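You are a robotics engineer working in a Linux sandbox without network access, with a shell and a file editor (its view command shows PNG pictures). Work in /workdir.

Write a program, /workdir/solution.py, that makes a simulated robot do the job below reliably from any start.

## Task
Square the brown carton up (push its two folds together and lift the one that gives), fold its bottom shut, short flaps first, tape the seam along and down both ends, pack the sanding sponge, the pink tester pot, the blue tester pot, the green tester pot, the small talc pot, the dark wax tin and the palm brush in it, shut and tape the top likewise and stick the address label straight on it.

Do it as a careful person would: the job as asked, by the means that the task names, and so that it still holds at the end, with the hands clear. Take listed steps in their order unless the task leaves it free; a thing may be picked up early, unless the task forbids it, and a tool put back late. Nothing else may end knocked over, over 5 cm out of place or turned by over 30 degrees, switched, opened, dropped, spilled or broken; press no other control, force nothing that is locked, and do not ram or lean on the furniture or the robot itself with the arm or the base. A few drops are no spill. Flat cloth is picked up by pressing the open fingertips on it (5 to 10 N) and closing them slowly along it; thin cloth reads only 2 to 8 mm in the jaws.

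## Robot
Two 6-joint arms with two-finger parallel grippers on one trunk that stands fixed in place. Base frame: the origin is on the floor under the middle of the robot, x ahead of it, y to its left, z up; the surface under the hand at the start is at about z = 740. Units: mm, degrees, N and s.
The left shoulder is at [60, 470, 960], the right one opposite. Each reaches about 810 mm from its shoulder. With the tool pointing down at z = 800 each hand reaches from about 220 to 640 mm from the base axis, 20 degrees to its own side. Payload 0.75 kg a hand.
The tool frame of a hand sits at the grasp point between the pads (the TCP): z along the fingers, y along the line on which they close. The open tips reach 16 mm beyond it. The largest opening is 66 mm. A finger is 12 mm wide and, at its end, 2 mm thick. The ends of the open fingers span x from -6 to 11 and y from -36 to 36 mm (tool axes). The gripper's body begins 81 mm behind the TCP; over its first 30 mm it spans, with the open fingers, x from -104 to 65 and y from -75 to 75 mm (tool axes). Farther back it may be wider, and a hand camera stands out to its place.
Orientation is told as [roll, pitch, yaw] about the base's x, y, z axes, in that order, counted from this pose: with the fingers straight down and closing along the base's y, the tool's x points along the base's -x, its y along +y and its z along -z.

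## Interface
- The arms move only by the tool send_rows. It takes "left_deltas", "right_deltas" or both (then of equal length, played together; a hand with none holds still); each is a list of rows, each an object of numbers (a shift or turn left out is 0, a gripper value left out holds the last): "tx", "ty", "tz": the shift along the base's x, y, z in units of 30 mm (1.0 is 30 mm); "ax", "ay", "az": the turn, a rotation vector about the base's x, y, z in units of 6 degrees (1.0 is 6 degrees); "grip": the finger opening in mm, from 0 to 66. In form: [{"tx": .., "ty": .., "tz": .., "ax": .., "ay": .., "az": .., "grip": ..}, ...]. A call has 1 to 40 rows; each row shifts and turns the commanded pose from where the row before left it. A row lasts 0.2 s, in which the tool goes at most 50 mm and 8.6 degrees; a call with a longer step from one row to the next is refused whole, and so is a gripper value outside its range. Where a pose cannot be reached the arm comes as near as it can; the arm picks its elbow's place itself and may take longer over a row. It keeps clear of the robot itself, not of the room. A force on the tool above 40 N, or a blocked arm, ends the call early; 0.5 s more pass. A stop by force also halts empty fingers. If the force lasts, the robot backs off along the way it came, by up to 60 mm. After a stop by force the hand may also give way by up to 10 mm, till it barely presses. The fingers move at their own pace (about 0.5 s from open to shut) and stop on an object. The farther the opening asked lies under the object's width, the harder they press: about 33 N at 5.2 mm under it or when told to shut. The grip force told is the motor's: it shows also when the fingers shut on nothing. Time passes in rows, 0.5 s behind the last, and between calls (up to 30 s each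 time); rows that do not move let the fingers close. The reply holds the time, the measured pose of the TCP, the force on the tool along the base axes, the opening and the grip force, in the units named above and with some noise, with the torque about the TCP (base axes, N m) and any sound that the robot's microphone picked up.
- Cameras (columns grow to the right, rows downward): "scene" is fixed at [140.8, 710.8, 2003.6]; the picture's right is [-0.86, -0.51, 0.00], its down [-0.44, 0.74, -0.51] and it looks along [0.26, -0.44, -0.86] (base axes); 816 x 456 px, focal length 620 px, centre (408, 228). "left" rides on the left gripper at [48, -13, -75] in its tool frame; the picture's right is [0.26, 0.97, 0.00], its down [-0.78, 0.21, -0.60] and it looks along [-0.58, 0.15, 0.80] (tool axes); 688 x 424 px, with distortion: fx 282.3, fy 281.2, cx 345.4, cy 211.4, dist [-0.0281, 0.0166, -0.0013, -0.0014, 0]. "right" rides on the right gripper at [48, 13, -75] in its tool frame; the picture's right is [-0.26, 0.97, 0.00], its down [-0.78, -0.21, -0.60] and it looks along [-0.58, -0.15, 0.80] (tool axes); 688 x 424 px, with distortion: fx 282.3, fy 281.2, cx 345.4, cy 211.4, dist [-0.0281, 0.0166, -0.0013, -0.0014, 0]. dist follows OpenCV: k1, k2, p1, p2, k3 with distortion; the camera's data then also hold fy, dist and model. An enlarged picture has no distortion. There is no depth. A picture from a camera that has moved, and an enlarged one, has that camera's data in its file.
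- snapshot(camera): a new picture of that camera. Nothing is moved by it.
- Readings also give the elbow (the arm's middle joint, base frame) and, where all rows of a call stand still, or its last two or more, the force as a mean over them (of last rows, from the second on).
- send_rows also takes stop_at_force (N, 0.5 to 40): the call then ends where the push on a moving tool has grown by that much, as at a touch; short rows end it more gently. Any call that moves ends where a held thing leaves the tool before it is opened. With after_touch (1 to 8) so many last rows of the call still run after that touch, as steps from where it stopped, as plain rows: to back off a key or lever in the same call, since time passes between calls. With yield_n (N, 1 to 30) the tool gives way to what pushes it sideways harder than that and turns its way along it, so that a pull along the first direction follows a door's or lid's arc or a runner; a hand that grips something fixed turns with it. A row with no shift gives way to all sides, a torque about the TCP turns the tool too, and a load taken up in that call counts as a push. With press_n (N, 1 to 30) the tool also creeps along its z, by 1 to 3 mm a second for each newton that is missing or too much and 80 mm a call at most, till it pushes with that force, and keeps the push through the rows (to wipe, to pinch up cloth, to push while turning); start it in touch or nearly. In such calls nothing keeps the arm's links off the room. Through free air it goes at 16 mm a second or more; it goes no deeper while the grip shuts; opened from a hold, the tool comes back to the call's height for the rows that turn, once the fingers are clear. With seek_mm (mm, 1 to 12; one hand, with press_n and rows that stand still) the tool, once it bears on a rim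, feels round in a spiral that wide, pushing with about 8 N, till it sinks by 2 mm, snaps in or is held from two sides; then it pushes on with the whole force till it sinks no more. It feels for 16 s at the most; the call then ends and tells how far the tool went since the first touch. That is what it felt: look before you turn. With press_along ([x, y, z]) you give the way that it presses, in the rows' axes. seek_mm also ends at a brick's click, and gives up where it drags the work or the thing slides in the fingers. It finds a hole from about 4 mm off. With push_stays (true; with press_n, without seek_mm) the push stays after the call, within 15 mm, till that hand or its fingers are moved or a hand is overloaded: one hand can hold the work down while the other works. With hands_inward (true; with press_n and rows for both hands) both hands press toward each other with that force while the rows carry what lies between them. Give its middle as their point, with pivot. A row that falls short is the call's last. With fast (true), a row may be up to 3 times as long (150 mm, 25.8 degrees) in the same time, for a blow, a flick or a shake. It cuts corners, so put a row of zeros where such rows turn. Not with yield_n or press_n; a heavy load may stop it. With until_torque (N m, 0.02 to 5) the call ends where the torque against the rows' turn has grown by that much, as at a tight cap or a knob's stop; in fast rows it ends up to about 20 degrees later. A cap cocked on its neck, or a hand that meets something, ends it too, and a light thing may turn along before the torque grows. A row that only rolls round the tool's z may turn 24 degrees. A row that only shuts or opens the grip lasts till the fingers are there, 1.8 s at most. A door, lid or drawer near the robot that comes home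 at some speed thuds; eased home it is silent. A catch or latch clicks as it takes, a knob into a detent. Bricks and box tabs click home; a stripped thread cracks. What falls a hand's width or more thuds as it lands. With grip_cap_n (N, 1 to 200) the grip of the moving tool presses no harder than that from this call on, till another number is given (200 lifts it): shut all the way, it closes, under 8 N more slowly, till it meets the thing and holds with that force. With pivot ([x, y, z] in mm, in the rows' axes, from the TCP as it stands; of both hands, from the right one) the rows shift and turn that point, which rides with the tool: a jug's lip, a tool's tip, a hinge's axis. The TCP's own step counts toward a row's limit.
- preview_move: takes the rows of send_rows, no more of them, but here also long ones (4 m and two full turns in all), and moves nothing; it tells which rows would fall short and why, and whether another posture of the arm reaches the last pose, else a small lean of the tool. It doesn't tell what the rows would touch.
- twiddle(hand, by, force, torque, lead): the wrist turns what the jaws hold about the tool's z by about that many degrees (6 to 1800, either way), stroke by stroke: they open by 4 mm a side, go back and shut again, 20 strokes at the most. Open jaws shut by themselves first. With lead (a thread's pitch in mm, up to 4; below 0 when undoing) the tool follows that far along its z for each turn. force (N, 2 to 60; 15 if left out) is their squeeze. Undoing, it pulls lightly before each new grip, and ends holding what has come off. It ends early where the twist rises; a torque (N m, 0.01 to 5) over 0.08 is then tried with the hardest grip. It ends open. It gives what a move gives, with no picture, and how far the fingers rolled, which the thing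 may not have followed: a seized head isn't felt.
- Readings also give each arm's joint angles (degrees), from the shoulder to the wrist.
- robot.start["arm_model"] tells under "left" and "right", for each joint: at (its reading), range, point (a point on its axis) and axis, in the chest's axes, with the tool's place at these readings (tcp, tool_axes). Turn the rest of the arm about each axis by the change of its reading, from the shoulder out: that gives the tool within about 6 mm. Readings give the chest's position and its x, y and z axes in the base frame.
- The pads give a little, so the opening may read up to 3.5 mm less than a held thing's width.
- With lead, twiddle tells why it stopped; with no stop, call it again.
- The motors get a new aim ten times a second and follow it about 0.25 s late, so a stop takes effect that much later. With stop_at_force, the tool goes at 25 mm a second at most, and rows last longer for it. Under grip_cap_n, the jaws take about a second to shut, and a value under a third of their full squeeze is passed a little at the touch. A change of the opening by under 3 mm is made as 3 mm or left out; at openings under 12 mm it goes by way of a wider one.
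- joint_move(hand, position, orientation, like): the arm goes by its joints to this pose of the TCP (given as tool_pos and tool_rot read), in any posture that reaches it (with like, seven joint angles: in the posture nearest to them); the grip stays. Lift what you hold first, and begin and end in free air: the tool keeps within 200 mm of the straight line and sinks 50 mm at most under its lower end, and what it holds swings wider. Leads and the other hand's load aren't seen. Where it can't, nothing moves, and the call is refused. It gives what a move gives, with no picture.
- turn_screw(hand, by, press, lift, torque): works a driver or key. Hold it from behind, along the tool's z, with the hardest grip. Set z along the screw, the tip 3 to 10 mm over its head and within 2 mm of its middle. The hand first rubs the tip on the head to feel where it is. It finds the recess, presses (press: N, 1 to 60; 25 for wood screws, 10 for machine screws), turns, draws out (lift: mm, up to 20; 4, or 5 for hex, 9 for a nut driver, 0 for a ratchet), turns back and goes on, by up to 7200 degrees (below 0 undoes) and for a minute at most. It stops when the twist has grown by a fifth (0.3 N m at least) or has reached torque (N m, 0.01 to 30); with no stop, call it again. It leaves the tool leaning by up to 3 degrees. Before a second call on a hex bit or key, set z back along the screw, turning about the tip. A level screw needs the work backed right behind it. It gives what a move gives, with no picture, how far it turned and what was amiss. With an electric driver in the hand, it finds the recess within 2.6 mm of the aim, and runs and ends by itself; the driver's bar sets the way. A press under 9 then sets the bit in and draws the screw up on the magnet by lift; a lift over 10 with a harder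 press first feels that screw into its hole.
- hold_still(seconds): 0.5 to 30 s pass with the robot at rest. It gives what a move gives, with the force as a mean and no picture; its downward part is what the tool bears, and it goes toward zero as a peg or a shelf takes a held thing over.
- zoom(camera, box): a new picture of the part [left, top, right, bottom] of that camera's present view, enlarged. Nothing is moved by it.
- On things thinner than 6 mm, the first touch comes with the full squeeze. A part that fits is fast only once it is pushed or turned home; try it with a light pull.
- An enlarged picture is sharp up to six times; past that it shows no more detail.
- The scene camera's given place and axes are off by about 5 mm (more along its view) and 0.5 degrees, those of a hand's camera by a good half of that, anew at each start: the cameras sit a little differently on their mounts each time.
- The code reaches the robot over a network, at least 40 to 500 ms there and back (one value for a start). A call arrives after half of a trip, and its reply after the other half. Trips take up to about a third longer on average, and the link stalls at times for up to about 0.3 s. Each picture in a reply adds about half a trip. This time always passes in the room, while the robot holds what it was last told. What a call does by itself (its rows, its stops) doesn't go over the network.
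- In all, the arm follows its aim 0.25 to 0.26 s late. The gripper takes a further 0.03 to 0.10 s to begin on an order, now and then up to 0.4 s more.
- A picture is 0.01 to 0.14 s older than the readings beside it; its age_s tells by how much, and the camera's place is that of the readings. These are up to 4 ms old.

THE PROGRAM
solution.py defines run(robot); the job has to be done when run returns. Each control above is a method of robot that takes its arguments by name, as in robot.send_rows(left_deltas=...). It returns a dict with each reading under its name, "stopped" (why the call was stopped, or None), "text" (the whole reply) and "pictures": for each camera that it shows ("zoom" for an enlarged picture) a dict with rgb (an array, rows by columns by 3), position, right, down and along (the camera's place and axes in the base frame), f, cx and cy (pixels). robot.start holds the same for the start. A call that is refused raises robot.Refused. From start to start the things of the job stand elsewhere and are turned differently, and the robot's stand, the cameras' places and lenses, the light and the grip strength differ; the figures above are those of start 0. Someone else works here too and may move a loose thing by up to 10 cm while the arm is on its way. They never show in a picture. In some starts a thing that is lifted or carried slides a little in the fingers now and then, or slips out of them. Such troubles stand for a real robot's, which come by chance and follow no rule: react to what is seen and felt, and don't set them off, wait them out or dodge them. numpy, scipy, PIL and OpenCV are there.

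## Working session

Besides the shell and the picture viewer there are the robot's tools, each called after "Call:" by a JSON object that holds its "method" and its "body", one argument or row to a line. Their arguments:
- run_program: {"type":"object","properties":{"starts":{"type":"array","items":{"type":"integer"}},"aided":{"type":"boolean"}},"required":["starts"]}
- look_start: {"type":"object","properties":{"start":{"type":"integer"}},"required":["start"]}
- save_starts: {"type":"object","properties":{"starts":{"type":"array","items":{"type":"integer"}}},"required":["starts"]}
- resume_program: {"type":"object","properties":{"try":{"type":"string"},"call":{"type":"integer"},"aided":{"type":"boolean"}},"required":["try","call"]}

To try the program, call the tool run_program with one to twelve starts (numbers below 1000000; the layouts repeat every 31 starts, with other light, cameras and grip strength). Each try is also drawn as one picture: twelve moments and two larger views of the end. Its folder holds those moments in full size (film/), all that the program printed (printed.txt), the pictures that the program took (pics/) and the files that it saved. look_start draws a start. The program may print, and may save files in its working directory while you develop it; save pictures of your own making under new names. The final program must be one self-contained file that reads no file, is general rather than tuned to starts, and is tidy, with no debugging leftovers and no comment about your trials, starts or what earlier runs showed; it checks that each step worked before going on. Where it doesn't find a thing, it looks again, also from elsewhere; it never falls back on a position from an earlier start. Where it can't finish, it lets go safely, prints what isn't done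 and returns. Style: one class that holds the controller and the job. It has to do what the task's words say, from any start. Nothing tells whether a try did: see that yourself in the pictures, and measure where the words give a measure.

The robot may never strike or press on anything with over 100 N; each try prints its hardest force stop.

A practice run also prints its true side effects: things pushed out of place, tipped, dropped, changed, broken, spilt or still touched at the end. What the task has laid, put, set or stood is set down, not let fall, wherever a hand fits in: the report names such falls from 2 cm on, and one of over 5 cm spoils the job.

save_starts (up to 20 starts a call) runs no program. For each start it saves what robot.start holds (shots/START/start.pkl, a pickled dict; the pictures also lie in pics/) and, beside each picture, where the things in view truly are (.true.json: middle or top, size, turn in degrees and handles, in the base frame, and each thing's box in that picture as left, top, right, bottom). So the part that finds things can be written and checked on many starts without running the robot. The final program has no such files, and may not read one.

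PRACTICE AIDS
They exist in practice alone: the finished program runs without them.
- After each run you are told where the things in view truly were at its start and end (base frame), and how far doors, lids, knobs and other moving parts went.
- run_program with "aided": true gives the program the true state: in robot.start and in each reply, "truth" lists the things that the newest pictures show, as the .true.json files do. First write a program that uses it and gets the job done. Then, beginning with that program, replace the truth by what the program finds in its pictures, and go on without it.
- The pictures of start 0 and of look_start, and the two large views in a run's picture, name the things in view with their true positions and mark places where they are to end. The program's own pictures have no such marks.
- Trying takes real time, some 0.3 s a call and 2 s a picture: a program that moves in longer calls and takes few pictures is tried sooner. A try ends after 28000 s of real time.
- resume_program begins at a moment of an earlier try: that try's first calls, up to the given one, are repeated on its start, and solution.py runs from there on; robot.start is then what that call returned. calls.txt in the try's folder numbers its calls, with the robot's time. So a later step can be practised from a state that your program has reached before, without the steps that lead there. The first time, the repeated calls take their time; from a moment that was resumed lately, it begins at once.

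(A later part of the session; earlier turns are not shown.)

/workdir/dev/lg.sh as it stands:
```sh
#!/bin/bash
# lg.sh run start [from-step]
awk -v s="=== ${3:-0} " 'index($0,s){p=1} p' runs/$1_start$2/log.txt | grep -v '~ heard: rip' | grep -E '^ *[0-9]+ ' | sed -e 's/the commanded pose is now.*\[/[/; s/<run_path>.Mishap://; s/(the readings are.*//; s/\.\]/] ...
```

```bash
cd /workdir; cat src/o_plan.py src/p_fold.py
```

```text
    # ---- Choosing places ----

    def flat_spot(self):
        """Where the flat carton's middle is to lie for squaring up."""
        x, roll = min(np.clip(self.carton.rim[0], 425, 440), self.leaflet.place[0] - 150), self.blocks["roll"][0]
        return np.array([x, roll[1] + max(282, 248 + np.sqrt(max(76**2 - (roll[0] - x + 38) ** 2, 0))), LYING])

    def work_spot(self, height):
        """Where both hands get at the standing carton."""
        return np.array([max(370, self.bench[0, 0] + 95), max(20, self.blocks["roll"][0][1] + 205), height])

    def taping_spot(self, height):
        """The place and yaw, beside the gun, at which the arms get round both ends of the carton and can then turn it over."""
        grasp = self.on_gun(self.gun.place, about_z(self.gun.yaw))
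        taking = [arm_balls("right", postures("right", pose)[0]) for pose in (grasp, shifted(grasp, 62 * EZ - 12 * EX))]
        things = [self.blocks[name] for name in ("gun", "feeder", "sill", "leaflet")]
        rounds = [(self.blocks["roll"][0], 54)] + [part for name, found in self.goods.items() for part in discs(name, found)]
        edge = np.array([(a, b, 0) for a in np.linspace(-1, 1, 7) for b in np.linspace(-1, 1, 5) if max(abs(a), abs(b)) == 1]) * [*CORNER, 0]
        carried = [gun_balls(GUN_HOLD)]

        def worth(x, y, yaw):
            top, (u, v) = np.array([x, y, height]), level_axes(yaw)
            block, outline = upright_block(top, yaw, *CORNER, height), at_height(top, TABLE + 10) + edge @ about_z(yaw).T
            room = min(x - self.bench[0, 0] - 80, *(block_distance(outline, thing).min() for thing in things),
                       *(block_distance(at_height(middle, TABLE + 10)[None], block)[0] - radius for middle, radius in rounds))
            least = min(room - 12, *((block_distance(centres, block) - radii).min() for centres, radii in taking))
            if least < -15:
                return least - 100
            for along, up, lean in ((150, -50, 4), (120, 25, 4), (-138, -14, 60), (-136, -60, 54)):
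                q = postures("right", self.on_gun(top + along * u + up * EZ, gun_axes(-u, lean)))[0]
                centres, radii = arm_balls("right", q, carried)
                clear = min((block_distance(centres, self.blocks[name]) - radii).min() for name in ("deck", "sill", "back", "feeder"))
                least = min(least, 1.5 * (q[2] - 38), margin(q), 6 * (clear - 2))
            for pose in ((top - 45 * u, tilted(-u, v, 20, 0, 1)), (top + 60 * v + 10 * u, tilted(-u, v, 20, 35, 1))):
                least = min(least, 1.5 * (postures("left", pose)[0][2] - 38))
            if height == INVERTED:
                pinch = corner_pinch(top - 74.5 * EZ, yaw - bearing(CORNER), 0, 25)["left"]
                least = min(least, 3 * (168 - postures("left", pinch)[0][3] % 360))
            return least

        good = sorted(product(range(335, 531, 15), range(-160, 111, 15), range(-55, -14, 5)), key=lambda spot: -worth(*spot))[:5]
        x, y, yaw = max((np.add(spot, by) for spot in good for by in product((-7, 0, 7), (-7, 0, 7), (-2, 0, 2))), key=lambda spot: worth(*spot))
        self.dev_log('taping spot', x, y, yaw, worth(x, y, yaw))
        return np.array([x, y, height]), float(yaw)

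    def room_at(self, points, name):
        """How far points lie from the goods other than the named one."""
        others = [part for other, found in self.goods.items() if other != name for part in discs(other, found)]
        return np.min([np.full(len(points), 99.0)] + [np.linalg.norm((points - middle)[:, :2], axis=1) - radius for middle, radius in others], axis=0)

    def out_of_the_way(self, points):
        """How far points lie outside the room that the carton will take, and within the left hand's reach."""
        points, (rim, yaw, skew, _) = points * [1, 1, 0] + TABLE * EZ, self.carton
        away = [np.linalg.norm(points - self.work_spot(TABLE), axis=1) - 165, 660 - np.linalg.norm((points - SHOULDER["left"])[:, :2], axis=1)]
        if skew < 45:
            spot = self.flat_spot()
            away += [block_distance(points, upright_block(rim + (spot - rim) * share, yaw + (-90 - yaw) * share, 205, 141, 900)) - 12 * share
                     for share in (0, 0.5, 1)]
            away.append(np.linalg.norm(points - spot - [-30, 235, 0], axis=1) - 28)
        return np.min(away, axis=0)

    # ---- Squaring up and standing ----

    def drag_flat(self):
        """Slides the flat carton under two fingertips to where the hands get at its folds."""
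        spot = self.flat_spot()

        def fingers(rim, yaw, up=60.0, force=np.zeros(3)):
            tips = {hand: rim + SIDE[hand] * 150 * heading(yaw) + (11 + up) * EZ for hand in HANDS}
            return {hand: (tip, reaching(hand, tip, 14), force) for hand, tip in tips.items()}

        for _ in range(3):
            if norm(self.carton.rim - spot) < 16 and abs(self.carton.yaw + 90) < 5:
                return
            rim, yaw = self.approach(fingers, 0)
            pull = 2 * unit(spot - rim)
            self.move(fingers(rim, yaw, 8), step=15)
            self.settle(*HANDS, tries=1)
            self.move(*[fingers(rim, yaw, 8)] * 5, fingers(rim, yaw, 8, pull), fingers(spot, -90, 8, pull), step=6, rest=2, press_n=4, press_along=[0, 0, -1])
            self.dev_rep('dragged')
            self.move(fingers(spot, -90, 80), step=15)
            self.settle(*HANDS)
            self.expect(rim=spot, yaw=-90.0)
            self.find_carton()

    def push_folds(self):
        """Pushes the two folds together, lifts the one that gives and bends the walls past square."""
        start = self.carton.skew if self.carton.skew > 6 else 2.0

        def folds(rim, yaw, angle, slide=0.0):
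            u, v = level_axes(yaw)
            front = rim - 30 * v + (slide - HALF_WIDTH * cos_sin(start)[0]) * u
            return front - 124 * u, front + 122 * u + 170 * (cos_sin(angle)[0] * u + cos_sin(angle)[1] * EZ * (angle > 3))

        def beside(rim, yaw, up=70.0):
            (u, v), (left, right) = level_axes(yaw), folds(rim, yaw, start)
            return {"left": (left - 15 * u + up * EZ, axes(leaning(u, 14), u)), "right": (right + 16 * u + up * EZ, tilted(-v, u, 8, 10, 1))}

        rim, yaw = self.approach(beside, 0)
        u, v = level_axes(yaw)
        self.move(beside(rim, yaw, 14), step=15)
        self.settle(*HANDS)
        self.touch_down(beside(rim, yaw, 0))

        def push(force, angle, slide=0.0, lean=14.0, roll=0.0, lift=0.0):
            left, right = folds(rim, yaw, angle, slide)
            squeeze = unit(right - left) * force
            return {"left": (left, axes(leaning(u, lean), u) @ about_z(roll), squeeze - 4 * EZ),
                    "right": (right, tilted(-v, u, 8, 10, 1), EZ * lift - squeeze)}

        self.dev_rep('down')
        self.move(push(0, start, lift=-3), push(6, start, lift=-2), step=3, rest=2)
        self.dev_rep('touch')
        if start < 10:
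            span = norm(self.pose("left")[0] - self.pose("right")[0])
            self.move(push(16, start), push(20, 5, lift=4), push(22, 10, lift=4), step=5, rest=4, patience=0)
            self.dev_rep(22)
            self.dev_see('10')
            for force in (20, 23, 24):
                self.move(push(force, 20, lift=2), step=5, rest=3, patience=0)
                self.dev_rep(force)
                if norm(self.pose("left")[0] - self.pose("right")[0]) < span - 4:
                    break
            else:
                self.move(push(10, 5), step=8)
                raise Mishap("neither fold gives")
        self.move(*(push(*args) for args in ((12, 24, 5), (8, 35, 20, 22), (5, 50, 45, 32, 90)) if args[1] > min(start, 49)), step=8)
        self.dev_see('50')
        middle = rim + (110 - HALF_WIDTH * cos_sin(start)[0]) * u

        def bend(angle, levelled, lean):
            c, s = cos_sin(angle)
            tip = turn(v * np.degrees(np.arctan2(170 * s, 240 + 170 * c)) * levelled)
            left, right = tip @ (-240 * u), tip @ (170 * (c * u + s * EZ))
            hinge = middle - 30 * v - u * ((left + right) @ u) / 2
            return {"left": (hinge + left - 2 * u + 2 * EZ, axes(leaning(u, lean), -v), 2 * u),
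                    "right": (hinge + right - 4 * EZ, tilted(-v, u, 0, 10, 1), -2 * u)}

        self.move(*(bend(*args) for args in ((60, .5, 35), (75, .8, 38), (90, 1, 40), (105, 1, 45), (120, 1, 50), (135, 1, 55))), step=8, rest=20)
        self.dev_see('over')
        self.move(*(bend(*args) for args in ((120, .9, 55), (105, .6, 55), (95, .3, 55), (85, .1, 50), (75, 0, 50), (60, 0, 50))), step=10)
        self.shift(left=-20 * u + 25 * EZ, right=40 * u + 50 * EZ)
        self.shift(left=-20 * u + 130 * EZ, right=20 * u + 30 * EZ)
        self.expect(rim=middle, skew=85.0)

    def square_up(self):
        if self.carton.skew < 6:
            for name in GOODS:
                if min(self.out_of_the_way(middle[None])[0] - radius for middle, radius in discs(name, self.goods[name])) < 0:
                    self.relocate(name)
            self.drag_flat()
        if self.carton.skew < 65:
            self.push_folds()
        self.find_carton({"skew": 55.0}, {"skew": 25.0}, {"skew": 2.0})
        if self.carton.skew < 65:
            raise Mishap("the carton has not stayed square")

    def stand(self):
        """Takes the lying carton by the short flaps that face the robot and stands it on its other end."""
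        if self.carton.rim[2] == INVERTED:
            return
        up, nearest = (HALF_WIDTH + 4.5) * EZ, [self.bench[0, 0] + 95, self.blocks["roll"][0][1] + 205, INVERTED]
        spots = [np.maximum(self.work_spot(INVERTED) - [back, aside, 0], nearest) for back in (0, 20, 40) for aside in (0, 20, 40)]

        def tipping(rim, yaw, tilt, spot):
            for tipped in range(0, 91, 15):
                share, (c, s) = tipped / 90, cos_sin(tipped)
                middle = at_height(rim + (spot - rim) * share, TABLE + 140 * s + 88 * c + 25)
                yield stand_grip(middle, yaw + (-90 - yaw) * share, tipped, tilt, 20 * share)

        def worth(tilt, spot):
            ways = [stand_grip(self.carton.rim + up, self.carton.yaw, 0, tilt), *tipping(*self.carton[:2], tilt, spot)]
            return min(20, *(self.ease(hand, [way[hand] for way in ways], 0, ("goods", "carton", "arm")) for hand in HANDS))

        tilt, spot = max(product((32, 36, 40, 44, 48, 52), spots), key=lambda plan: worth(*plan))
        self.dev_log('tilt', tilt, spot, worth(tilt, spot))
        rim, yaw = self.approach(lambda rim, yaw: shifted_way(stand_grip(rim + up, yaw, 0, 55, back=90), 50 * EZ), 56)
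        self.move(stand_grip(rim + up, yaw, 0, tilt, back=65))
        self.settle(*HANDS)
        self.move(stand_grip(rim + up, yaw, 0, tilt), step=12)
        self.settle(*HANDS, tries=1)
        self.pinch_flaps(*HANDS)
        self.set_down, self.doubts = self.lower_carton, [{"rim": at_height(spot, height), "yaw": -90.0} for height in (LYING, INVERTED)]
        self.move(*tipping(rim, yaw, tilt, spot), step=15)
        self.settle(*HANDS, tries=1, within=4)
        middle = spot - (HALF_HEIGHT - 10) * EZ
        self.move(stand_grip(middle, -90, 90, tilt, 20), step=4, rest=1)
        self.set_down = None
        self.grip(left=20, right=20)
        self.move(stand_grip(middle, -90, 90, 20, 15), step=15)
        self.grip(left=40, right=40)
        self.move(stand_grip(middle, -90, 90, 7, 8, depth=-15), step=15)
        self.expect(Carton(spot, -90.0, 90.0, np.array([-8.0, -8.0, 0, 0])))
        self.find_carton({"rim": at_height(spot, LYING)})
        if self.carton.rim[2] != INVERTED:
            raise Mishap("the carton has not stayed on its end")

    def pinch_flaps(self, *hands):
        self.grip(**dict.fromkeys(hands, 0))
        self.dev_rep('pinched')
        if not all(1.2 < self.gap(hand) < 9 for hand in hands):
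            raise Mishap("a hand has missed its flap")

    def lower_carton(self):
        self.set_down = None
        depth = min(self.pose(hand)[0][2] for hand in HANDS) - TABLE - 60
        self.move({hand: shifted(self.planned(hand), -min(depth, 60) * EZ) for hand in HANDS}, step=4, stop_at_force=8)

    # ---- Folding ----

    def carry_by_short_flaps(self):
        """Takes the standing carton by its short flaps to the work spot and keeps hold of them; gives that spot."""
        spot = self.work_spot(self.carton.rim[2])

        def both(rim, yaw, fold=-10.0, radius=115.0):
            return {hand: short_flap_grip(rim, yaw, hand, fold, -20, radius) for hand in HANDS}

        rim, yaw = self.approach(both, 56)
        self.move(both(rim, yaw, -3, 50), step=12)
        self.settle(*HANDS)
        self.pinch_flaps(*HANDS)
        carrying = [both(rim + (spot - rim) * share + 5 * EZ, yaw + (-90 - yaw) * share, -3, 50) for share in (0, 0.5, 1)]
        self.move(*carrying, both(spot, -90, -3, 50), step=15)
        self.expect(rim=spot, yaw=-90.0)
        return spot

    def bend_long_flaps_out(self, angle):
        """Pushes both long flaps outward from inside, by so many degrees."""
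        (rim, yaw, _, folds), (u, v) = self.carton, level_axes(self.carton.yaw)
        first = -max(*folds[2:], 0)

        def push(fold, off=4.0, lift=0.0):
            return {hand: (on_flap(rim - SIDE[hand] * HALF_WIDTH * v + lift * EZ, -SIDE[hand] * v, fold, 62, off),
                           tilted(SIDE[hand] * u, v, 35, 0, -1)) for hand in HANDS}

        self.swing(push(first, 12, 70), dict.fromkeys(HANDS, 0))
        self.move(push(first, 12), step=15)
        self.settle(*HANDS)
        self.move(push(15), push(35), push(angle), step=8, rest=15)
        self.move(push(35), push(15), push(10, 4, 90), step=15)
        self.expect(folds=np.array([*folds[:2], 36 - angle, 36 - angle]))
        self.find_carton()

    def free_short_flaps(self):
        """Bends long flaps back that lean into the short flaps' way."""
        if max(self.carton.folds[2:]) > 10:
            self.bend_long_flaps_out(40)

    def crease_short_flaps(self):
        """Starts the crease of each short flap while the other hand steadies the carton."""
        self.free_short_flaps()
        spot = self.carry_by_short_flaps()

        def hold(hand, fold, radius=50.0):
            return {hand: short_flap_grip(spot, -90, hand, fold, -20 - 0.4 * max(fold - 10, 0) * (hand == "right"), radius)}

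        self.move({**hold("left", 15), **hold("right", -14)})
        for hand in HANDS:
            self.move(*(hold(hand, fold) for fold in (15, 30, 42, 18)), step=10)
            self.grip(**{hand: 30})
            self.move(hold(hand, 18, 110), shifted_way(hold(hand, -20, 110), 30 * EZ - 40 * SIDE[hand] * EY), step=20)
        self.expect(folds=np.array([10.0, 10.0, 0, 0]))
        self.find_carton()

    def tuck_short_flaps(self):
        """Bends both short flaps so far in that they spring back no higher than level."""
        self.free_short_flaps()
        splay = np.clip(-min(self.carton.folds[:2]), 0, 30)

        def push(rim, yaw, fold=-splay, lean=35.0, off=50.0, lift=75.0):
            inward = {hand: -SIDE[hand] * heading(yaw) for hand in HANDS}
            return {hand: (on_flap(rim - HALF_LENGTH * way + (lift - 3.5) * EZ, way, fold, 62, off), axes(leaning(way, lean), way))
                    for hand, way in inward.items()}

        rim, yaw = self.approach(push, 40)
        bends = [push(rim, yaw, fold, lean, 6, 0)
                 for fold, lean in ((15, 35), (30, 33), (50, 30), (70, 30), (90, 30), (110, 25), (125, 18), (140, 10), (150, 5), (158, 0))]
        self.move(push(rim, yaw, lift=20), push(rim, yaw, off=24, lift=0), step=15)
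        self.settle(*HANDS)
        self.move(*bends, step=8)
        self.reading = self.robot.hold_still(seconds=25)
        self.dev_rep('tucked')
        self.dev_see('in')
        self.move(*bends[-2:3:-1], push(rim, yaw, 70, 30, 25, 0), push(rim, yaw, 50, 30, 25, 60), step=15)
        longs = self.carton.folds[2:]
        self.expect(folds=np.array([90, 90, *longs]))
        self.find_carton({"folds": np.array([30, 90, *longs])}, {"folds": np.array([90, 30, *longs])})
        if min(self.carton.folds[:2]) < 55:
            raise Mishap("a short flap has sprung up again")

    def take_long_flaps(self, hands):
        """Takes hold of upright long flaps, the far one with the left hand; with both hands, carries the carton to the gun."""
        splays = np.clip(-self.carton.folds[2:], -30, 30)
        spot, new_yaw = self.taping_spot(self.carton.rim[2])

        def near(rim, yaw, lean, radius=32.0, out=0.0):
            u, v = level_axes(yaw)
            return rim - (HALF_WIDTH + out * splays[0]) * v + 58 * u + (radius + 15) * EZ, tilted(u, v, lean, 0, -1)

        def worth(lean):
            return min(33, self.ease("right", [near(*self.carton[:2], lean), near(spot, new_yaw, lean)], 0, ("goods", "carton", "arm")))

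        def hold(rim, yaw, radius=110.0, out=1.4):
            u, v = level_axes(yaw)
            far = rim + (HALF_WIDTH + out * splays[1]) * v - 45 * u + radius * EZ, tilted(-u, v, 20 + 0.2 * (radius - 32), 0, 1)
            return {hand: far if hand == "left" else near(rim, yaw, slant, radius, out) for hand in hands}

        slant = max((20, 10, 0, -10), key=worth)
        self.dev_log('slant', slant, worth(slant))
        rim, yaw = self.approach(hold, 56)
        self.move(hold(rim, yaw, 60, 1.2), hold(rim, yaw, 32, 0.6), step=12)
        self.settle(*hands)
        self.pinch_flaps(*hands)
        if hands == HANDS:
            carrying = [hold(rim + (spot - rim) * share + 2 * EZ, yaw + (new_yaw - yaw) * share**0.6, 32, 0) for share in np.linspace(0, 1, 9)]
            self.move(hold(rim, yaw, 32, 0), *carrying, hold(spot, new_yaw, 32, 0), step=15)
            self.settle(*HANDS, tries=1)
            self.expect(rim=spot, yaw=new_yaw)
            self.dev_see('carried')
            self.grip(right=30)
            self.move({"right": hold(spot - 40 * heading(new_yaw), new_yaw, 90, 0)["right"]}, step=15)

    def fold_long_flaps(self):
        """The right hand folds the near flap; the left, which holds the far one, folds that and takes over both."""
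        (rim, yaw, _, folds), holding = self.carton, self.planned("left")
        (u, v), first = level_axes(yaw), folds[2] if folds[2] > 30 else 0.0

        def near(fold, radius=70.0, off=3.0, effort=1.0):
            push = flap_force(v, fold, radius) * effort
            return {"right": (on_flap(rim - HALF_WIDTH * v + 20 * u, v, fold, radius, off), tilted(u, v, 25, -17, -1), push),
                    "left": (*holding, -v * (push @ v))}

        def far(fold, lean, radius, opening, effort=1.0):
            point = on_flap(rim + HALF_WIDTH * v - 45 * u, -v, fold, radius, 3)
            return {"left": (*by_finger(point, tilted(-u, v, 20, -lean, 1), v, opening), flap_force(-v, fold, radius) * effort)}

        clear = 20 + max(-folds[2], 0)
        self.swing({"right": near(0, 115, clear + 5)["right"][:2]}, {"right": 0})
        self.move(near(first, 70, clear, 0), step=15)
        self.settle("right")
        self.move(*(near(fold) for fold in np.linspace(first, 90, 7)), step=7)
        self.move({"right": (*self.planned("right"), -18 * EZ)}, step=6, rest=2)
        self.dev_see('pressed')
        self.move(far(20, 20, 32, 6, 0), far(35, 35, 32, 6, 0), step=8)
        self.grip(left=28)
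        self.move(far(25, 20, 70, 28, 0), step=12)
        self.move(*(far(fold, lean, 71, 28) for fold, lean in ((40, 15), (55, 10), (72, 5), (90, 0))), step=7)
        self.move({"left": (*self.planned("left"), -24 * EZ), "right": self.planned("right")}, step=6, rest=2)
        self.shift(right=80 * EZ + 30 * u - 40 * v)

    def press_long_flaps(self):
        """Presses both long flaps, which lean inward, down with the left hand's open fingers."""
        def above(rim, yaw, up=100.0, force=0.0):
            u, v = level_axes(yaw)
            return {"left": (rim - 45 * u + up * EZ, tilted(-u, v, 20, 0, 1), -force * EZ)}

        rim, yaw = self.approach(lambda rim, yaw: {"left": above(rim, yaw)["left"][:2]}, 66)
        self.settle("left")
        self.move(above(rim, yaw, 50), above(rim, yaw, 20, 12), step=6)
        self.move(above(rim, yaw, 3, 20), step=4, rest=2, grips={"left": 28})

    def shut_long_flaps(self):
        """Folds the long flaps and leaves the left hand on both, across the seam."""
        near, far = self.carton.folds[2:]
        if far > 30:
            self.press_long_flaps()
        else:
            self.take_long_flaps(HANDS if near < 30 else ("left",))
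            self.fold_long_flaps()
        self.dev_see('shut')
        self.dev_rep('shut')
        self.expect(folds=np.full(4, 90.0))
        self.find_carton({"folds": np.array([90, 90, 45.0, 90])}, {"folds": np.array([90, 90, 90, 45.0])}, hands=("right",))
        if min(self.carton.folds[2:]) < 68 or abs(self.pose("left")[0][2] - self.carton.rim[2] - 3) > 14:
            raise Mishap("the long flaps are not down")
```

```bash
cd /workdir; cat src/u_job.py; cat dev/aid.py; dev/lg.sh 085 2 1 | head -70
```

```text
    # ---- The job ----

    def unburden(self):
        """Reckons with empty hands from here on."""
        self.set_down, self.gun_hold = None, GUN_HOLD
        self.lever["right"], self.load["right"] = np.zeros(3), None
        self.carried = {hand: [] for hand in HANDS}
        if self.gun:
            self.note_gun(self.gun)

    def let_go(self):
        """Sets down what the hands hold, opens them and draws them back."""
        for hand in HANDS:
            self.goal[hand], self.force[hand] = self.angles(hand), np.zeros(3)
        for ease_off in (*[lambda: self.set_down and self.set_down()] * 4, self.unburden,
                         lambda: self.grip(**{hand: min(self.gap(hand) + 24, 66) for hand in HANDS}),
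                         lambda: self.move({hand: backed(self.planned(hand), 45) for hand in HANDS}, step=10),
                         lambda: self.shift(**{hand: max(1040 - self.planned(hand)[0][2], 0) * EZ for hand in HANDS})):
            with suppress(Mishap, self.robot.Refused):
                ease_off()

    def persist(self, step):
        """Tries a step a few times; tells whether it came off."""
        self.doubts = []
        for attempt in range(5):
            try:
                if attempt and self.bench is not None:
                    self.find_carton({"folds": np.zeros(4)}, *self.doubts)
                step()
                return True
            except (Mishap, self.robot.Refused) as mishap:
                print("Trouble:", mishap)
                self.dev_see('trouble')
                self.let_go()
        return False

    def work(self):
        steps = [("find the things", self.survey), ("square the carton up", self.square_up), ("stand it bottom up", self.stand),
                 ("crease the bottom's short flaps", self.crease_short_flaps), ("shut and tape the bottom", self.seal),
                 ("turn the carton over", self.turn_over), ("spread the top's flaps", self.spread_flaps),
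                 *((f"pack the {name}", partial(self.pack, name)) for name in GOODS), ("make room for the flaps", self.gather),
                 ("shut and tape the top", self.seal), ("stick the label on", self.stick_label), ("put the gun back", self.put_gun_back)]
        for number, (_, step) in enumerate(steps):
            if self.dev_skip(number, _): continue
            if not self.persist(step):
                print("Not done:", "; ".join(what for what, _ in steps[number:]))
                break
        with suppress(Mishap, self.robot.Refused):
            self.park(*HANDS)


def run(robot):
    CartonPacker(robot).work()

import pickle,time
np.set_printoptions(precision=1,suppress=True,linewidth=200)
cs=cos_sin
def watchdog(sec=900):
    import threading,os,sys
    def die(): print('WATCHDOG'); sys.stdout.flush(); os._exit(3)
    t=threading.Timer(sec,die); t.daemon=True; t.start()
def truebox(T):
    """box frame from truth parts: centre, R=[U,V(top),N], theta, flap angles"""
    th=90.
    for k,g in (('left',0),('right',0),('back',1)):
        t=T.get(f'brown carton {k} wall')
        if t: th=180-t['now'] if g else t['now']
    c,s=cs(th); e=np.array([c,0,s]); V=EY; m=e*85
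    W={'front':(np.zeros(3),EZ),'back':(e*170,-EZ),'left':(-120*EX+m,np.array([s,0,-c])),'right':(120*EX+m,-np.array([s,0,-c]))}
    A=[];B=[];fl={}
    for k,(p,n) in W.items():
        t=T.get('brown carton' if k=='front' else f'brown carton {k} wall')
        if t: A.append(p-n*1.8-m); B.append(t['centre'])
        for e2,sg in (('bottom',-1),('top',1)):
            t=T.get(f'brown carton {k} {e2} flap')
            if t:
                h=p+V*sg*(55.5 if k in('front','back') else 52); a,b=cs(t['now']); d=V*sg*a+n*b; o=V*sg*b-n*a
                A+=[h+d*42.5+o*1.8-m,h-m]; B+=[t['centre'],t['pivot']]; fl[k[0]+e2[0]]=t['now']
    if len(A)<3: return None
    A=np.array(A);B=np.array(B,float)
    R=Rotation.align_vectors(B-B.mean(0),A-A.mean(0))[0].as_matrix(); p=B.mean(0)-R@A.mean(0)
    return p,R,th,fl,np.abs(A@R.T+p-B).max()

import base64,io,traceback
LOG=open('log.txt','w'); TRACE=open('trace.txt','w'); _print=print
def print(*a,**k): _print(*a,**k) if 'file' in k else _print(*[str(b)[:40] for b in a])
def pack_view(v): return (cv2.imencode('.jpg',v.rgb.clip(0,255).astype(np.uint8)[...,::-1],[1,93,cv2.IMWRITE_JPEG_SAMPLING_FACTOR,cv2.IMWRITE_JPEG_SAMPLING_FACTOR_444])[1].tobytes(),*v[1:])
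class Dev(CartonPacker):
    SEE=True; CAP=1e9; fails=0; FIRST=0; LAST=99; BASE=0
    def __init__(s,robot,sec=3000,states=None):
        watchdog(sec); s.truth={}; s.fresh={}; s.note(robot.start); s.calls=0; s.t0=time.time(); s.nv=0; s.off=np.zeros(3); s.npic=0
        def wrapped(k,f):
            def g(**a):
                s.calls+=1; r=f(**a)
                if k in('snapshot','zoom'): s.note(r); s.npic+=1
                for l in r.get('text','').split('\n'):
                    if l.startswith('heard'): s.dev_log('  ~',l)
                if k=='send_rows': s.trace(r,a)
                for kk in r:
                    if 'out of reach' in kk: s.dev_log('  !! short',kk[:5],r[kk][:120],[f.name for f in traceback.extract_stack()[-7:-3]])
                if r.get('stopped') and 'stop_at_force' not in a: s.dev_log('  !! stopped',r['stopped'][:150])
                return r
            return g
        for k in('snapshot','zoom','send_rows','hold_still','joint_move'): setattr(robot,k,wrapped(k,getattr(robot,k)))
        if states:
            st=min(pickle.loads(base64.b64decode(states)),key=lambda st:abs(st['T']-robot.start['time_s']))
            s.__dict__.update(st); s.robot=robot; s.t0=time.time(); s.npic=0
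            s.overview=Shot('scene',View(np.zeros((456,816,3),np.float32),*st['overview']),None)
            s.carton=Carton(*s.carton); s.gun,s.label,s.leaflet,s.gun_home=(Found(*k) for k in (s.gun,s.label,s.leaflet,s.gun_home)); s.goods={k:Found(*v) for k,v in s.goods.items()}
        else: super().__init__(robot); s.number=0
    def dev_mark(s,tag):
        if s.bench is None: return
        st={k:v for k,v in s.__dict__.items() if k not in('robot','fresh')}; st['set_down']=None
        st.update(overview=tuple(s.overview.view[1:]),reading={k:v for k,v in s.reading.items() if k not in('pictures','truth')},T=s.reading['time_s'],
                  carton=tuple(s.carton),gun=tuple(s.gun),gun_home=tuple(s.gun_home),label=tuple(s.label),leaflet=tuple(s.leaflet),goods={k:tuple(v) for k,v in s.goods.items()})
        pickle.dump(st,open(f'state_{tag}.pkl','wb'))
    def dev_skip(s,number,what):
        if number<s.FIRST or number>s.LAST: return True
        s.number=number; s.dev_log(f'=== {number} {what}: call {s.calls} real {time.time()-s.t0:.0f} cpu {time.process_time():.0f}'); s.dev_mark(number); return False
    def push_folds(s): s.dev_log('--- push: call',s.calls); s.dev_mark(f'{s.number}p'); super().push_folds()
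    def persist(s,step):
        if s.reading['time_s']>s.CAP: return False
        return super().persist(step)
    def take_gun(s): s.dev_log('--- gun: call',s.calls); s.dev_mark(f'{s.number}g'); super().take_gun()
    def let_go(s): s.dev_log('!! LET GO',traceback.format_exc().strip().split('\n')[-1][:150],[f.name for f in traceback.extract_tb(__import__('sys').exc_info()[2])][1:]); super().let_go(); s.fails+=1; assert s.fails<s.MAXFAIL,'too many troubles'
    def dev_log(s,*a): print('%4.0f'%s.reading['time_s'],*[round(k,2) if isinstance(k,float) else k for k in a],file=LOG,flush=True)
    def note(s,r): s.fresh={t['name']:t for t in r.get('truth',[])}; s.truth.update(s.fresh); s.recent=(getattr(s,'recent',[])+[s.fresh])[-3:]
    def trace(s,r,a):
        who=[f for f in traceback.extract_stack()[:-2] if f.name not in('send','follow','move','glide','persist','work','run','shift')][-2:]
        t=f"{s.calls} {r['time_s']:.0f} "+'/'.join(f.name[:14] for f in who)+f":{who[-1].lineno} n{len(a.get('left_deltas') or a.get('right_deltas'))}"
        for h in HANDS:
            if h+'_deltas' in a:
                q=s.read_angles(h,r)+s.errors[h][6:]; p=forward(h,q)[0]
                t+=f" | {h[0]} {p.round()} e{(p-s.planned(h)[0]).round()} F{np.round(r[h+'_contact_force'])} g{r[h+'_finger_gap']:.0f}"
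        print(t.replace('.','').replace('  ',' ').replace('[ ','['),r['stopped'][:60] if r['stopped'] else '',file=TRACE,flush=True)
    def dev_label(s,views,f):
        s.dev_log(' label seen',((f.place-s.carton.rim)@about_z(s.carton.yaw)).round(),f.yaw-s.carton.yaw,f.score)
        s.keep('label',views,got=tuple(s.carton),guesses=[]); t=s.truth.get('address label'); c=truebox(s.truth)
        if t and c: s.dev_log(' label on top',((t['centre']-c[0])@c[1]).round(),'yaw',wrap(t['yaw']-bearing(c[1][:,0]),90),'tilt',t.get('tilt'))
    def rows_for(s,steps,*rest):
        for h in steps[0]:
            m=min(steps,key=lambda e:margin(e[h][0]))[h][0]
            if margin(m)<0: s.dev_log('  !! limit',h,m,[f.name for f in traceback.extract_stack()[-6:-2]])
        return super().rows_for(steps,*rest)
    def dev_route(s,room,route,start,wanted):
        if room<-8:
            worst=min(((d-w,n) for a,b in zip([start]+route,route) for share in np.linspace(.1,1,10) for (n,d),w in zip(s.clearances({h:a[h]+(b[h]-a[h])*share for h in a}).items(),wanted)))
            s.dev_log('  !! route',*worst,list(start),[f.name for f in traceback.extract_stack()[-5:-2]])
    def boxtext(s,T):
        b=truebox(T)
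        if b is None: return 'no box'
        p,R,th,fl,e=b; k=np.argmax(np.abs(R[2]))
        return f"{(p+s.off).round()} yaw {bearing(R[:,0]):.0f} {'UVN'[k]}{'+-'[int(R[2,k]<0)]} tilt {np.degrees(np.arccos(min(1,abs(R[2,k])))):.0f} th {th:.0f} "+' '.join(f'{k}{v:.0f}' for k,v in fl.items() if abs(v)>2.5)
    def dev_see(s,tag,P=None,half=260):
        if not (s.SEE==1 or s.SEE and (s.number>=max(s.SEE,16) or tag in('trouble','shut'))): return
        s.shoot('scene',s.carton.rim if P is None and s.carton else np.array([400,0,800.]) if P is None else P,half); s.dev_log(f' >> {tag} p{s.npic}',s.boxtext(s.fresh))
    def keep(s,tag,views,**more):
        s.nv+=1; pickle.dump(dict(views=[pack_view(v) for v in views],truth={k:v for r in s.recent for k,v in r.items()},off=s.off,**more),open(f'v{s.nv:03d}_{tag}.pkl','wb'))
    def dev_carton(s,tag,views,guesses,c,share):
        s.keep(tag,views,guesses=[tuple(g) for g in guesses],got=tuple(c)); T={k:v for r in s.recent for k,v in r.items()}
        s.dev_log(f' {tag} v{s.nv} {c.rim[:2].round()} {c.yaw:.0f} sk {c.skew:.0f}',c.folds.round() if c.rim[2]>741 else '',f'sh {share:.2f} |',s.boxtext(T))
    def dev_calibration(s,shots,values,shares):
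        b=truebox(s.truth); pickle.dump([(k.camera,pack_view(k.view),k.angles) for k in shots],open('cal.pkl','wb'))
        if b: s.off=at_height(values[:3]-b[0],0)
        s.dev_log('cal',values[:3],'off',s.off[:2],'L',values[15:21],'R',values[27:],''.join(str(min(9,int(k*10))) for k in shares))
    def dev_found(s,what,f):
        t=s.truth.get({'tape gun':'red tape gun','label':'address label'}.get(what,what)); p=f.place+(about_z(f.yaw)@[-141,50,0] if what=='tape gun' else 0)
        s.dev_log(f' {what} {f.place[:2].round()} {f.yaw:.0f} sc {f.score:.2f}',*(['err',(p-t['centre']-s.off)[:2].round(),t['yaw'] if what not in GOODS or 'spon' in what else ''] if t else []))
    def dev_rep(s,tag,*hs):
        s.dev_log(' .',tag,*[f"{h[0]} {s.pose(h)[0].round()} err {(s.pose(h)[0]-s.planned(h)[0]).round()} F {np.round(s.reading[h+'_contact_force'])} gap {s.gap(h)}" for h in hs or HANDS])
    def dev_gauge(s,views,values,shares): s.keep('gauge',views,pose=s.pose('right')); s.dev_log(' gauge',values,shares)
    def dev_gun(s,tag):
        top=s.carton.rim+3.5*EZ; B=about_z(s.carton.yaw); tip,R=s.pose('right'); G=R@s.gun_hold[1].T; P=tip+R@s.lever['right']; tp,Rp=s.planned('right'); Pp=tp+Rp@s.lever['right']; t={}; more=[]
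        if s.SEE in(1,4) or s.SEE==15==s.number: s.shoot('scene',top,230); t=s.fresh.get('red tape gun',{})
        if t and t.get('handles'):
            b=truebox(s.fresh); c0=at_height(b[0],top[2]) if b else top-s.off
            z=lambda p:complex(*((np.array(p)-c0)@B)[[0,2]]); C,H=z(t['centre']),z(t['handles'][0]); d=(H-C)/abs(H-C); e=complex(-89.4,-18)/abs(complex(-89.4,-18)); r=C+d/e*complex(141,-50)
            lean=np.degrees(np.angle(-d/e))-90; more=[f'TRUE {r.real:.0f},{r.imag:.0f} lean {lean:.0f}/{np.degrees(np.arctan2((G[:,0]@B)[0],-G[2,0])):.0f} box {((c0+s.off-top)@B)[:2].round()} p{s.npic}']
        s.dev_log(f' {tag} roller',((P-top)@B).round(),'err',((P-Pp)@B).round(),f'g{s.gap("right"):.1f}',*more)
    def dev_contents(s):
        if not (s.SEE==1 or s.SEE and s.number==14): return
        s.shoot('scene',s.carton.rim,200); u,v=level_axes(s.carton.yaw); c=s.carton.rim-s.off
        s.dev_log(f'  in p{s.npic}:',*[f"{k.split()[0]}({(t['centre']-c)@u:.0f},{(t['centre']-c)@v:.0f},{t['centre'][2]:.0f} t{t['tilt']}"+(f" y{t['yaw']}" if 'sponge' in k else '')+')' for k,t in s.truth.items() if k in GOODS and k not in s.goods])
 92 === 1 square the carton up: call 39 real 115 cpu 13
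 108 sanding sponge [459 219] -90 sc 1.00 err [-2 -0] -90.0
 118 sanding sponge l [455 246 851] err [-5 3 -5] F [-0 -0 -6] gap 37.0
 118 relocate sanding sponge [459.4 218.5 765 ] [475 429.5 765 ] 33.01
 140 approach v1 [367 -78] -78 sk 2 sh 0.33 | [366 -79 747] yaw -78 N+ tilt 0 th 2 
 149 dragged l [408 105 749] err [2 -3 -10] F [-7 4 7] gap 0.0 r [411 -195 758] err [5 -2 -1] F [-7 -6 6] gap 0.0
 156 find v2 [402 -49] -89 sk 2 sh 0.56 | [403 -51 747] yaw -89 N+ tilt 0 th 2 
 156 --- push: call 67
 165 approach v3 [402 -50] -89 sk 2 sh 0.35 | [402 -50 747] yaw -89 N+ tilt 0 th 2 
 172 down l [366 175 740] err [-1 0 -0] F [0 2 11] gap 0.0 r [376 -271 744] err [-2 1 4] F [3 2 -2] gap 0.0
 175 touch l [372 164 740] err [5 5 -0] F [-5 13 6] gap 0.0 r [381 -258 748] err [3 -2 8] F [-4 -10 1] gap 0.0
 179 22 l [372 163 740] err [5 3 -0] F [-4 26 2] gap 0.0 r [386 -254 785] err [8 -0 15] F [-1 -23 -4] gap 0.0
 182 20 l [371 162 740] err [5 3 -0] F [-1 22 1] gap 0.0 r [386 -244 816] err [8 3 18] F [-1 -21 1] gap 0.0
 213 find v4 [397 -87] -86 sk 73 sh 0.38 | [397 -87 825] yaw -86 N+ tilt 0 th 73 
 213 === 2 stand it bottom up: call 87 real 252 cpu 16
 213 tilt 52 [370 20 936.5] -3.65
 224 approach v5 [397 -87] -86 sk 73 sh 0.23 | [397 -87 825] yaw -86 N+ tilt 0 th 73 
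 234 pinched l [287 28 836] err [-0 0 1] F [-4 8 5] gap 3.5 r [305 -215 838] err [-0 1 3] F [1 3 -1] gap 3.5
 234 !! limit right [32.2 53 30.2 49.6 128.2 43.2] ['persist', 'persist', 'stand', 'move']
 240 !! limit right [32.2 53 30.2 49.6 128.2 43.2] ['work', 'persist', 'persist', 'stand']
 240 !! short left row 1 (row 1: joint 5 at its end (1 is at the shoulder); short by 7.0 mm and 2.0 degrees) ['work', 'persist', 'persist', 'stand']
 240 !! short right row 1 (row 1: joint 5 at its end (1 is at the shoulder); short by 9.0 mm and 4.0 degrees) ['work', 'persist', 'persist', 'stand']
 241 !! limit right [32.2 52.4 34.2 47.7 126 40.1] ['persist', 'persist', 'stand', 'move']
 255 find v6 [360 25] -90 sk 90 [-5 -1 -1 4] sh 0.34 | [360 26 881] yaw -88 V- tilt 0 th 90 bb3 lb-5 rb-6
 255 === 3 crease the bottom's short flaps: call 108 real 303 cpu 18
 261 approach v7 [361 26] -89 sk 89 [-3 -6 1 3] sh 0.37 | [360 26 881] yaw -88 V- tilt 0 th 90 bb3 lb-5 rb-6
 269 pinched l [360 150 983] err [0 0 1] F [4 -5 1] gap 2.5 r [360 -100 983] err [-1 -0 -0] F [5 10 1] gap 2.5
 294 find v8 [356 40] -87 sk 87 [-1 0 2 3] sh 0.37 | [357 40 881] yaw -86 V- tilt 0 th 86 bb3 rb-3
 294 === 4 shut and tape the bottom: call 128 real 350 cpu 19
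 301 approach v9 [357 40] -86 sk 87 [-3 -2 1 3] sh 0.35 | [357 40 881] yaw -86 V- tilt 0 th 86 bb3 rb-3
 307 !! stopped stopped in row 28 (left hand): the force on the tool passed its limit at 40 N 
 343 tucked l [358 119 910] err [7 -12 33] F [-5 5 24] gap 39.6 r [368 -32 936] err [7 19 59] F [-4 -5 34] gap 39.8
 354 find v10 [339 -38] -59 sk 84 [90 5 -6 -7] sh 0.10 | [351 -64 881] yaw -44 V- tilt 0 th 56 
 362 find v11 [343 -21] -41 sk 81 [24 90 -10 21] sh 0.12 | [351 -64 881] yaw -44 V- tilt 0 th 56 
 376 find v12 [328 -13] -43 sk 93 [89 90 -6 17] sh 0.12 | [351 -64 881] yaw -44 V- tilt 0 th 56 
 376 >> trouble p67 [351 -64 881] yaw -44 V- tilt 0 th 56 
 376 !! LET GO the carton is not to be seen ['seal', 'tuck_short_flaps', 'find_carton']
 392 find v13 [338 -35] -59 sk 86 [17 -4 -7 -6] sh 0.11 | [351 -64 881] yaw -44 V- tilt 0 th 56 
 401 find v14 [337 -21] -44 sk 87 [23 -6 -7 17] sh 0.13 | [351 -64 881] yaw -44 V- tilt 0 th 56 
 414 find v15 [323 -11] -41 sk 95 [16 -8 -3 17] sh 0.13 | [351 -64 881] yaw -44 V- tilt 0 th 56 
 414 >> trouble p83 [351 -64 881] yaw -44 V- tilt 0 th 56 
 414 !! LET GO the carton is not to be seen ['find_carton']
 426 st
 426 END real 505.63
```

```bash
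cd /workdir; sed -n 125,145p runs/085_start2/trace.txt | cut -c1-220; ls runs/085_start2 runs/085_start2/pics | head -40; cat src/n_look.py
```

```text
runs/085_start2:
cal.pkl
calls.txt
film
film.png
log.txt
pics
printed.txt
solution.py
state_1.pkl
state_1p.pkl
state_2.pkl
state_3.pkl
state_4.pkl
trace.txt
v001_approach.pkl
v002_find.pkl
v003_approach.pkl
v004_find.pkl
v005_approach.pkl
v006_find.pkl
v007_approach.pkl
v008_find.pkl
v009_approach.pkl
v010_find.pkl
v011_find.pkl
v012_find.pkl
v013_find.pkl
v014_find.pkl
v015_find.pkl

runs/085_start2/pics:
000_left.json
000_left.png
000_right.json
000_right.png
000_scene.json
000_scene.png
003_zoom.json
003_zoom.png

    # ---- Looking ----

    def shoot(self, camera, middle=None, half=330.0):
        """A picture by a hand's camera or the scene camera, the latter enlarged to the part around a middle."""
        if middle is None:
            reply = self.robot.snapshot(camera=camera)
        else:
            whole = self.overview.view
            size = np.array(whole.rgb.shape[1::-1])
            part = size * min(2 * half * whole.f / norm(middle - whole.eye) / size[1], 1)
            corner = np.clip(project(whole, middle) - part / 2, 0, size - part)
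            reply = self.robot.zoom(camera=camera, box=[int(k) for k in (*corner, *(corner + part))])
        return self.shot_in(reply, camera)

    def shot_in(self, reply, camera):
        view = balanced(view_of(reply["pictures"]["zoom" if "zoom" in reply["pictures"] else camera]), self.gains[camera])
        if camera == "scene":
            return Shot(camera, view, None)
        angles = self.read_angles(camera, reply)
        return Shot(camera, blot_fingers(view, *forward(camera, angles), self.gap(camera)), angles)

    def view(self, camera, *part):
        return corrected(self.shoot(camera, *part), self.errors[camera])

    def park(self, *hands):
        self.swing({hand: (np.array([280.0, -SIDE[hand] * 620, 1090.0]), axes(leaning(EX, 15), -EX)) for hand in hands}, dict.fromkeys(hands, 66))

    def viewpoints(self, hand, target, count, near=0, far=260, border=None, sides=(135, 180, 225)):
        """Poses, on a hand's side of a border, from which its camera sees the target: one that leaves the scene camera its view, and others unlike it."""
        eyes = [np.array([x, -SIDE[hand] * y, z]) for x in (270, 340, 410) for y in range(-50, 701, 60) for z in (1030, 1120)]
        poses, angles, aside, ray = [], [], [], unit(self.overview.view.eye - target)
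        for pose in (viewing(hand, eye, target, heading(side)) for eye in eyes if near <= norm((eye - target)[:2]) < far for side in sides):
            q = postures(hand, pose)[0]
            centres, radii = arm_balls(hand, q)
            apart = border is None or (SIDE[hand] * (border - centres[:, 1]) - radii).min() > 10
            if q[4] > 30 and apart and self.ease(hand, [pose], 0, ("goods",) if border is None else ("goods", "arm")) > 30:
                poses.append(pose)
                angles.append(q)
                aside.append(np.linalg.norm(np.cross(centres - target, ray), axis=1).min())
        if not poses:
            return []
        angles = np.array(angles)
        chosen, weighted = [np.argmax(np.minimum(aside, 200) - np.abs(angles[:, 3:6:2]).sum(axis=1))], angles * [2, 2, 1, 1, 1, 0.5]
        while len(chosen) < count:
            chosen.append(np.argmax(np.linalg.norm(weighted[:, None] - weighted[chosen], axis=2).min(axis=1)))
        order = min(permutations(chosen), key=lambda order: np.abs(np.diff([self.goal[hand], *angles[list(order)]], axis=0)).max(axis=1).sum())
        return [poses[k] for k in order]

    def tour(self, **viewpoints):
        """Pictures by the hands' cameras from their viewpoints."""
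        shots = []
        for k in range(max(map(len, viewpoints.values()))):
            poses = {hand: own[k] for hand, own in viewpoints.items() if k < len(own)}
            self.swing(poses, dict.fromkeys(poses, 66))
            shots += [self.shoot(hand) for hand in poses]
        return shots

    def views_of(self, shots):
        return [corrected(shot, self.errors[shot.camera]) for shot in shots]

    def expect(self, carton=None, **changes):
        """Notes how the carton stands now."""
        self.carton = (carton or self.carton)._replace(**changes)
        self.blocks["carton"] = block_round(solids_of(self.carton), about_z(self.carton.yaw))

    def without_gun(self, views):
        """The views with the lying gun, whose roll is as brown as card, blacked out."""
        return [blotted(view, gun_solids(self.gun.place, about_z(self.gun.yaw))) for view in views]

    def find_carton(self, *otherwise, hands=HANDS):
        """Measures the carton, which is as expected or else differs from that in one of the given ways."""
        guesses = [self.carton] + [self.carton._replace(**changes) for changes in otherwise]
        for count, radius, turns in ((1, 120, (-12, 0, 12)), (2, 240, range(-45, 46, 15)), (3, 240, range(-75, 91, 15))):
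            rim = self.carton.rim
            shots = self.tour(**{hand: self.viewpoints(hand, rim, count, 220, 380, rim[1] if len(hands) > 1 else None) for hand in hands})
            whole = self.views_of(shots + [self.shoot("scene", rim, radius + 170)])
            views = self.without_gun(whole)
            fits = [fit_carton(views, seek_carton(views, guess, radius, turns)) for guess in guesses]
            carton, share = fits[likeliest(views, [carton for carton, _ in fits])]
            self.dev_carton('find', views, guesses, carton, share)
            if share > 0.3 - 0.03 * count:
                self.expect(carton)
                return whole
        raise Mishap("the carton is not to be seen")

    def approach(self, way, opening):
        """Brings the hands to way(rim, yaw) beside the carton, and anew if that is moved meanwhile; gives its rim and yaw."""
        for _ in range(3):
            before, poses = self.carton, way(*self.carton[:2])
            self.swing(poses, dict.fromkeys(poses, opening))
            views = self.without_gun([self.view(hand) for hand in poses] + [self.view("scene", before.rim, 280)])
            (seen, share), (same, _) = (fit_carton(views, guess) for guess in (seek_carton(views, before, 120), before))
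            self.dev_carton('approach', views, [before], seen, share)
            seen = (same, seen)[likeliest(views, [same, seen])]
            if norm(seen.rim - before.rim) < 15:
                return before[:2]
            self.expect(seen)
            self.find_carton()
            if norm(self.carton.rim - before.rim) < 8:
                poses = way(*self.carton[:2])
                self.swing(poses, dict.fromkeys(poses, opening))
                return self.carton[:2]
        raise Mishap("the carton does not stay in its place")

    def search(self, what, spot, least, hand, middle, views=()):
        """What spot(views) finds with a high enough score, looking from more and more places."""
        found = None
        for count in (0, 3, 5) if views else (2, 3, 5):
            if count:
                views = [*views, *self.views_of(self.tour(**{hand: self.viewpoints(hand, middle, count, 0, 200 + 30 * count)})), self.view("scene", middle)]
            before, found = found, spot(views)
            self.dev_found(what, found)
            if found.score > least * (0.6 if before and norm(found.place - before.place) < 8 else 1):
                return found
        raise Mishap(f"the {what} is not to be seen")

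    # ---- Finding the things ----

    def look_round(self):
        """Pictures of the flat carton by both hands, and of what lies to either side of it."""
        middle, round_about = self.carton.rim, range(0, 360, 45)
        beside, among = middle + [60, -370, 50], middle + [0, 360, 0]
        self.park("right")
        shots = [self.shoot("scene", middle, 480)]
        shots += self.tour(left=self.viewpoints("left", middle, 6, 0, 300, middle[1] - 140, round_about),
                           right=self.viewpoints("right", beside, 4, 0, 220, middle[1] - 140))
        self.swing({"left": self.viewpoints("left", among, 1, 0, 260, middle[1] + 200)[0]})
        shots.append(self.shoot("scene", middle, 480))
        shots += self.tour(left=self.viewpoints("left", among, 4, 0, 260, middle[1] + 140),
                           right=self.viewpoints("right", middle, 6, 0, 300, middle[1] + 140, round_about))
        self.park(*HANDS)
        return shots + [self.shoot("scene", middle, 480)]

    def balance_colours(self, shots):
        """Takes each camera's colour cast out of these pictures of the flat carton, and out of all later ones."""
        gains = {camera: colour_gains([shot.view for shot in shots if shot.camera == camera], solids_of(self.carton)) for camera in self.gains}
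        self.gains = {camera: self.gains[camera] * gains[camera] for camera in gains}
        self.dev_log('gains', *(100 * k for k in self.gains.values()))
        return [shot._replace(view=balanced(shot.view, gains[shot.camera])) for shot in shots]

    def calibrate(self, shots):
        """Finds the errors of joints and cameras from pictures of the flat carton; tells whether they agree."""
        carton = seek_carton(self.views_of(shots), self.carton, 120, (-10, -5, 0, 5, 10))

        def errors(values):
            return dict(zip(("scene", *HANDS), np.split(values[3:], [6, 18])))

        def lying(values):
            return carton._replace(rim=at_height(values, LYING), yaw=values[2])

        def stage(values):
            solids = solids_of(lying(values))
            return [Sight(corrected(shot, errors(values)[shot.camera]), solids, brownness) for shot in shots]

        arm = [2.0] * 3 + [0.3] * 3 + [1.0, 0.6, 0.7, 3.0, 2.0, 2.0]
        values, shares = fit(stage, [*carton.rim[:2], carton.yaw] + [0] * 30, [15, 15, 3] + [5] * 3 + [0.5] * 3 + arm * 2,
                             (60, 50, 40, 30, 20, 12, 6, 3, 3))
        self.dev_calibration(shots, values, shares)
        self.expect(lying(values))
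        if any(sum(share > 0.2 for shot, share in zip(shots, shares) if shot.camera == hand) < 4 for hand in HANDS):
            return False
        for hand in HANDS:
            self.goal[hand] = self.goal[hand] + errors(values)[hand][6:] - self.errors[hand][6:]
        self.errors = errors(values)
        return True

    def find_gun(self, middle, views=()):
        self.note_gun(self.search("tape gun", lambda views: spot_gun(views, middle, 260), 0.5, "right", middle, views))

    def note_gun(self, gun):
        self.gun = gun
        self.blocks["roll"] = upright_block(gun.place + about_z(gun.yaw) @ GUN_ROLL, gun.yaw, 50, 50, 797)
        self.blocks["gun"] = upright_block(gun.place + about_z(gun.yaw) @ [-135, 15, 0], gun.yaw, 160, 28, 790)

    def find_label(self, middle, views=()):
        self.label = self.search("label", lambda views: spot_label(views, at_height(middle, LABEL_HEIGHT), 170), 0.25, "right", middle, views)
        self.blocks["feeder"] = upright_block(self.label.place + 25 * heading(self.label.yaw), self.label.yaw, 65, 60, LABEL_HEIGHT)

    def may_hold_goods(self, points):
        """Tells of points whether they lie in this job's part of the bench and beside the carton."""
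        beside = block_distance(at_height((0, 0), self.blocks["carton"][0][2]) + points.reshape(-1, 3) * [1, 1, 0], self.blocks["carton"]) > 0
        return beside.reshape(points.shape[:-1]) & np.all((points[..., :2] > self.bench[0]) & (points[..., :2] < self.bench[1]), axis=-1)

    def find_good(self, name, views=(), anywhere=False):
        """Looks for one of the goods near its last place and then all over the bench."""
        least = 0.85 if GOODS[name].hue is None else 0.5 if GOODS[name].banded else 0.4

        def spot(views):
            near = None if anywhere else spot_good(name, views, self.goods[name].place, 160, self.may_hold_goods)
            return near if near and near.score > least else spot_good(name, views, np.mean(self.bench, axis=0), 380, self.may_hold_goods)

        middle = at_height(self.bench[1] - [190, 230], TABLE) if anywhere else self.goods[name].place
        self.goods[name] = self.search(name, spot, least, "left", middle, views)

    def survey(self):
        """Finds the carton, the gun, the label, the leaflet behind them and the goods."""
        views = self.views_of([self.shot_in(self.robot.start, camera) for camera in self.errors])
        self.expect(self.carton or seek_carton(views, Carton(np.array([390.0, 0.0, LYING]), -90.0, 2.0, np.zeros(4)), 200, range(-30, 41, 10)))
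        self.dev_log('rough', self.carton)
        shots = self.balance_colours(self.look_round())
        if not self.calibrate(shots):
            raise Mishap("the flat carton is not to be seen")
        views = self.views_of(shots)
        self.find_gun(self.carton.rim + 290 * heading(self.carton.yaw), views)
        self.gun_home, roll = self.gun, self.blocks["roll"][0]
        above = [view for view in views if norm((view.eye - roll - [30, -150, 0])[:2]) < 270]
        self.find_label(roll + [30, -150, 75], above)
        among = roll + [-50, 640, 0]
        self.leaflet = self.search("leaflet", lambda views: spot_leaflet(views, roll + [140, 540, 0], 100), 0.25, "left", among, views)
        foot, slope = self.leaflet.place, about_z(self.leaflet.yaw) @ about_y(27)
        self.bench = np.array([[roll[0] - 248, roll[1] + 50], [foot[0] + 25, roll[1] + 820]])
        self.blocks["leaflet"] = (foot + slope @ [100, 290, 150], slope, np.array([100, 500, 150.0]))
        self.blocks["sill"] = upright_block(roll + 427 * EX, 0, 200, 1200, 815)
        self.blocks["back"] = upright_block(roll + 517 * EX, 0, 200, 1200, 2000)
        for name in GOODS:
            self.find_good(name, views, anywhere=True)
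```

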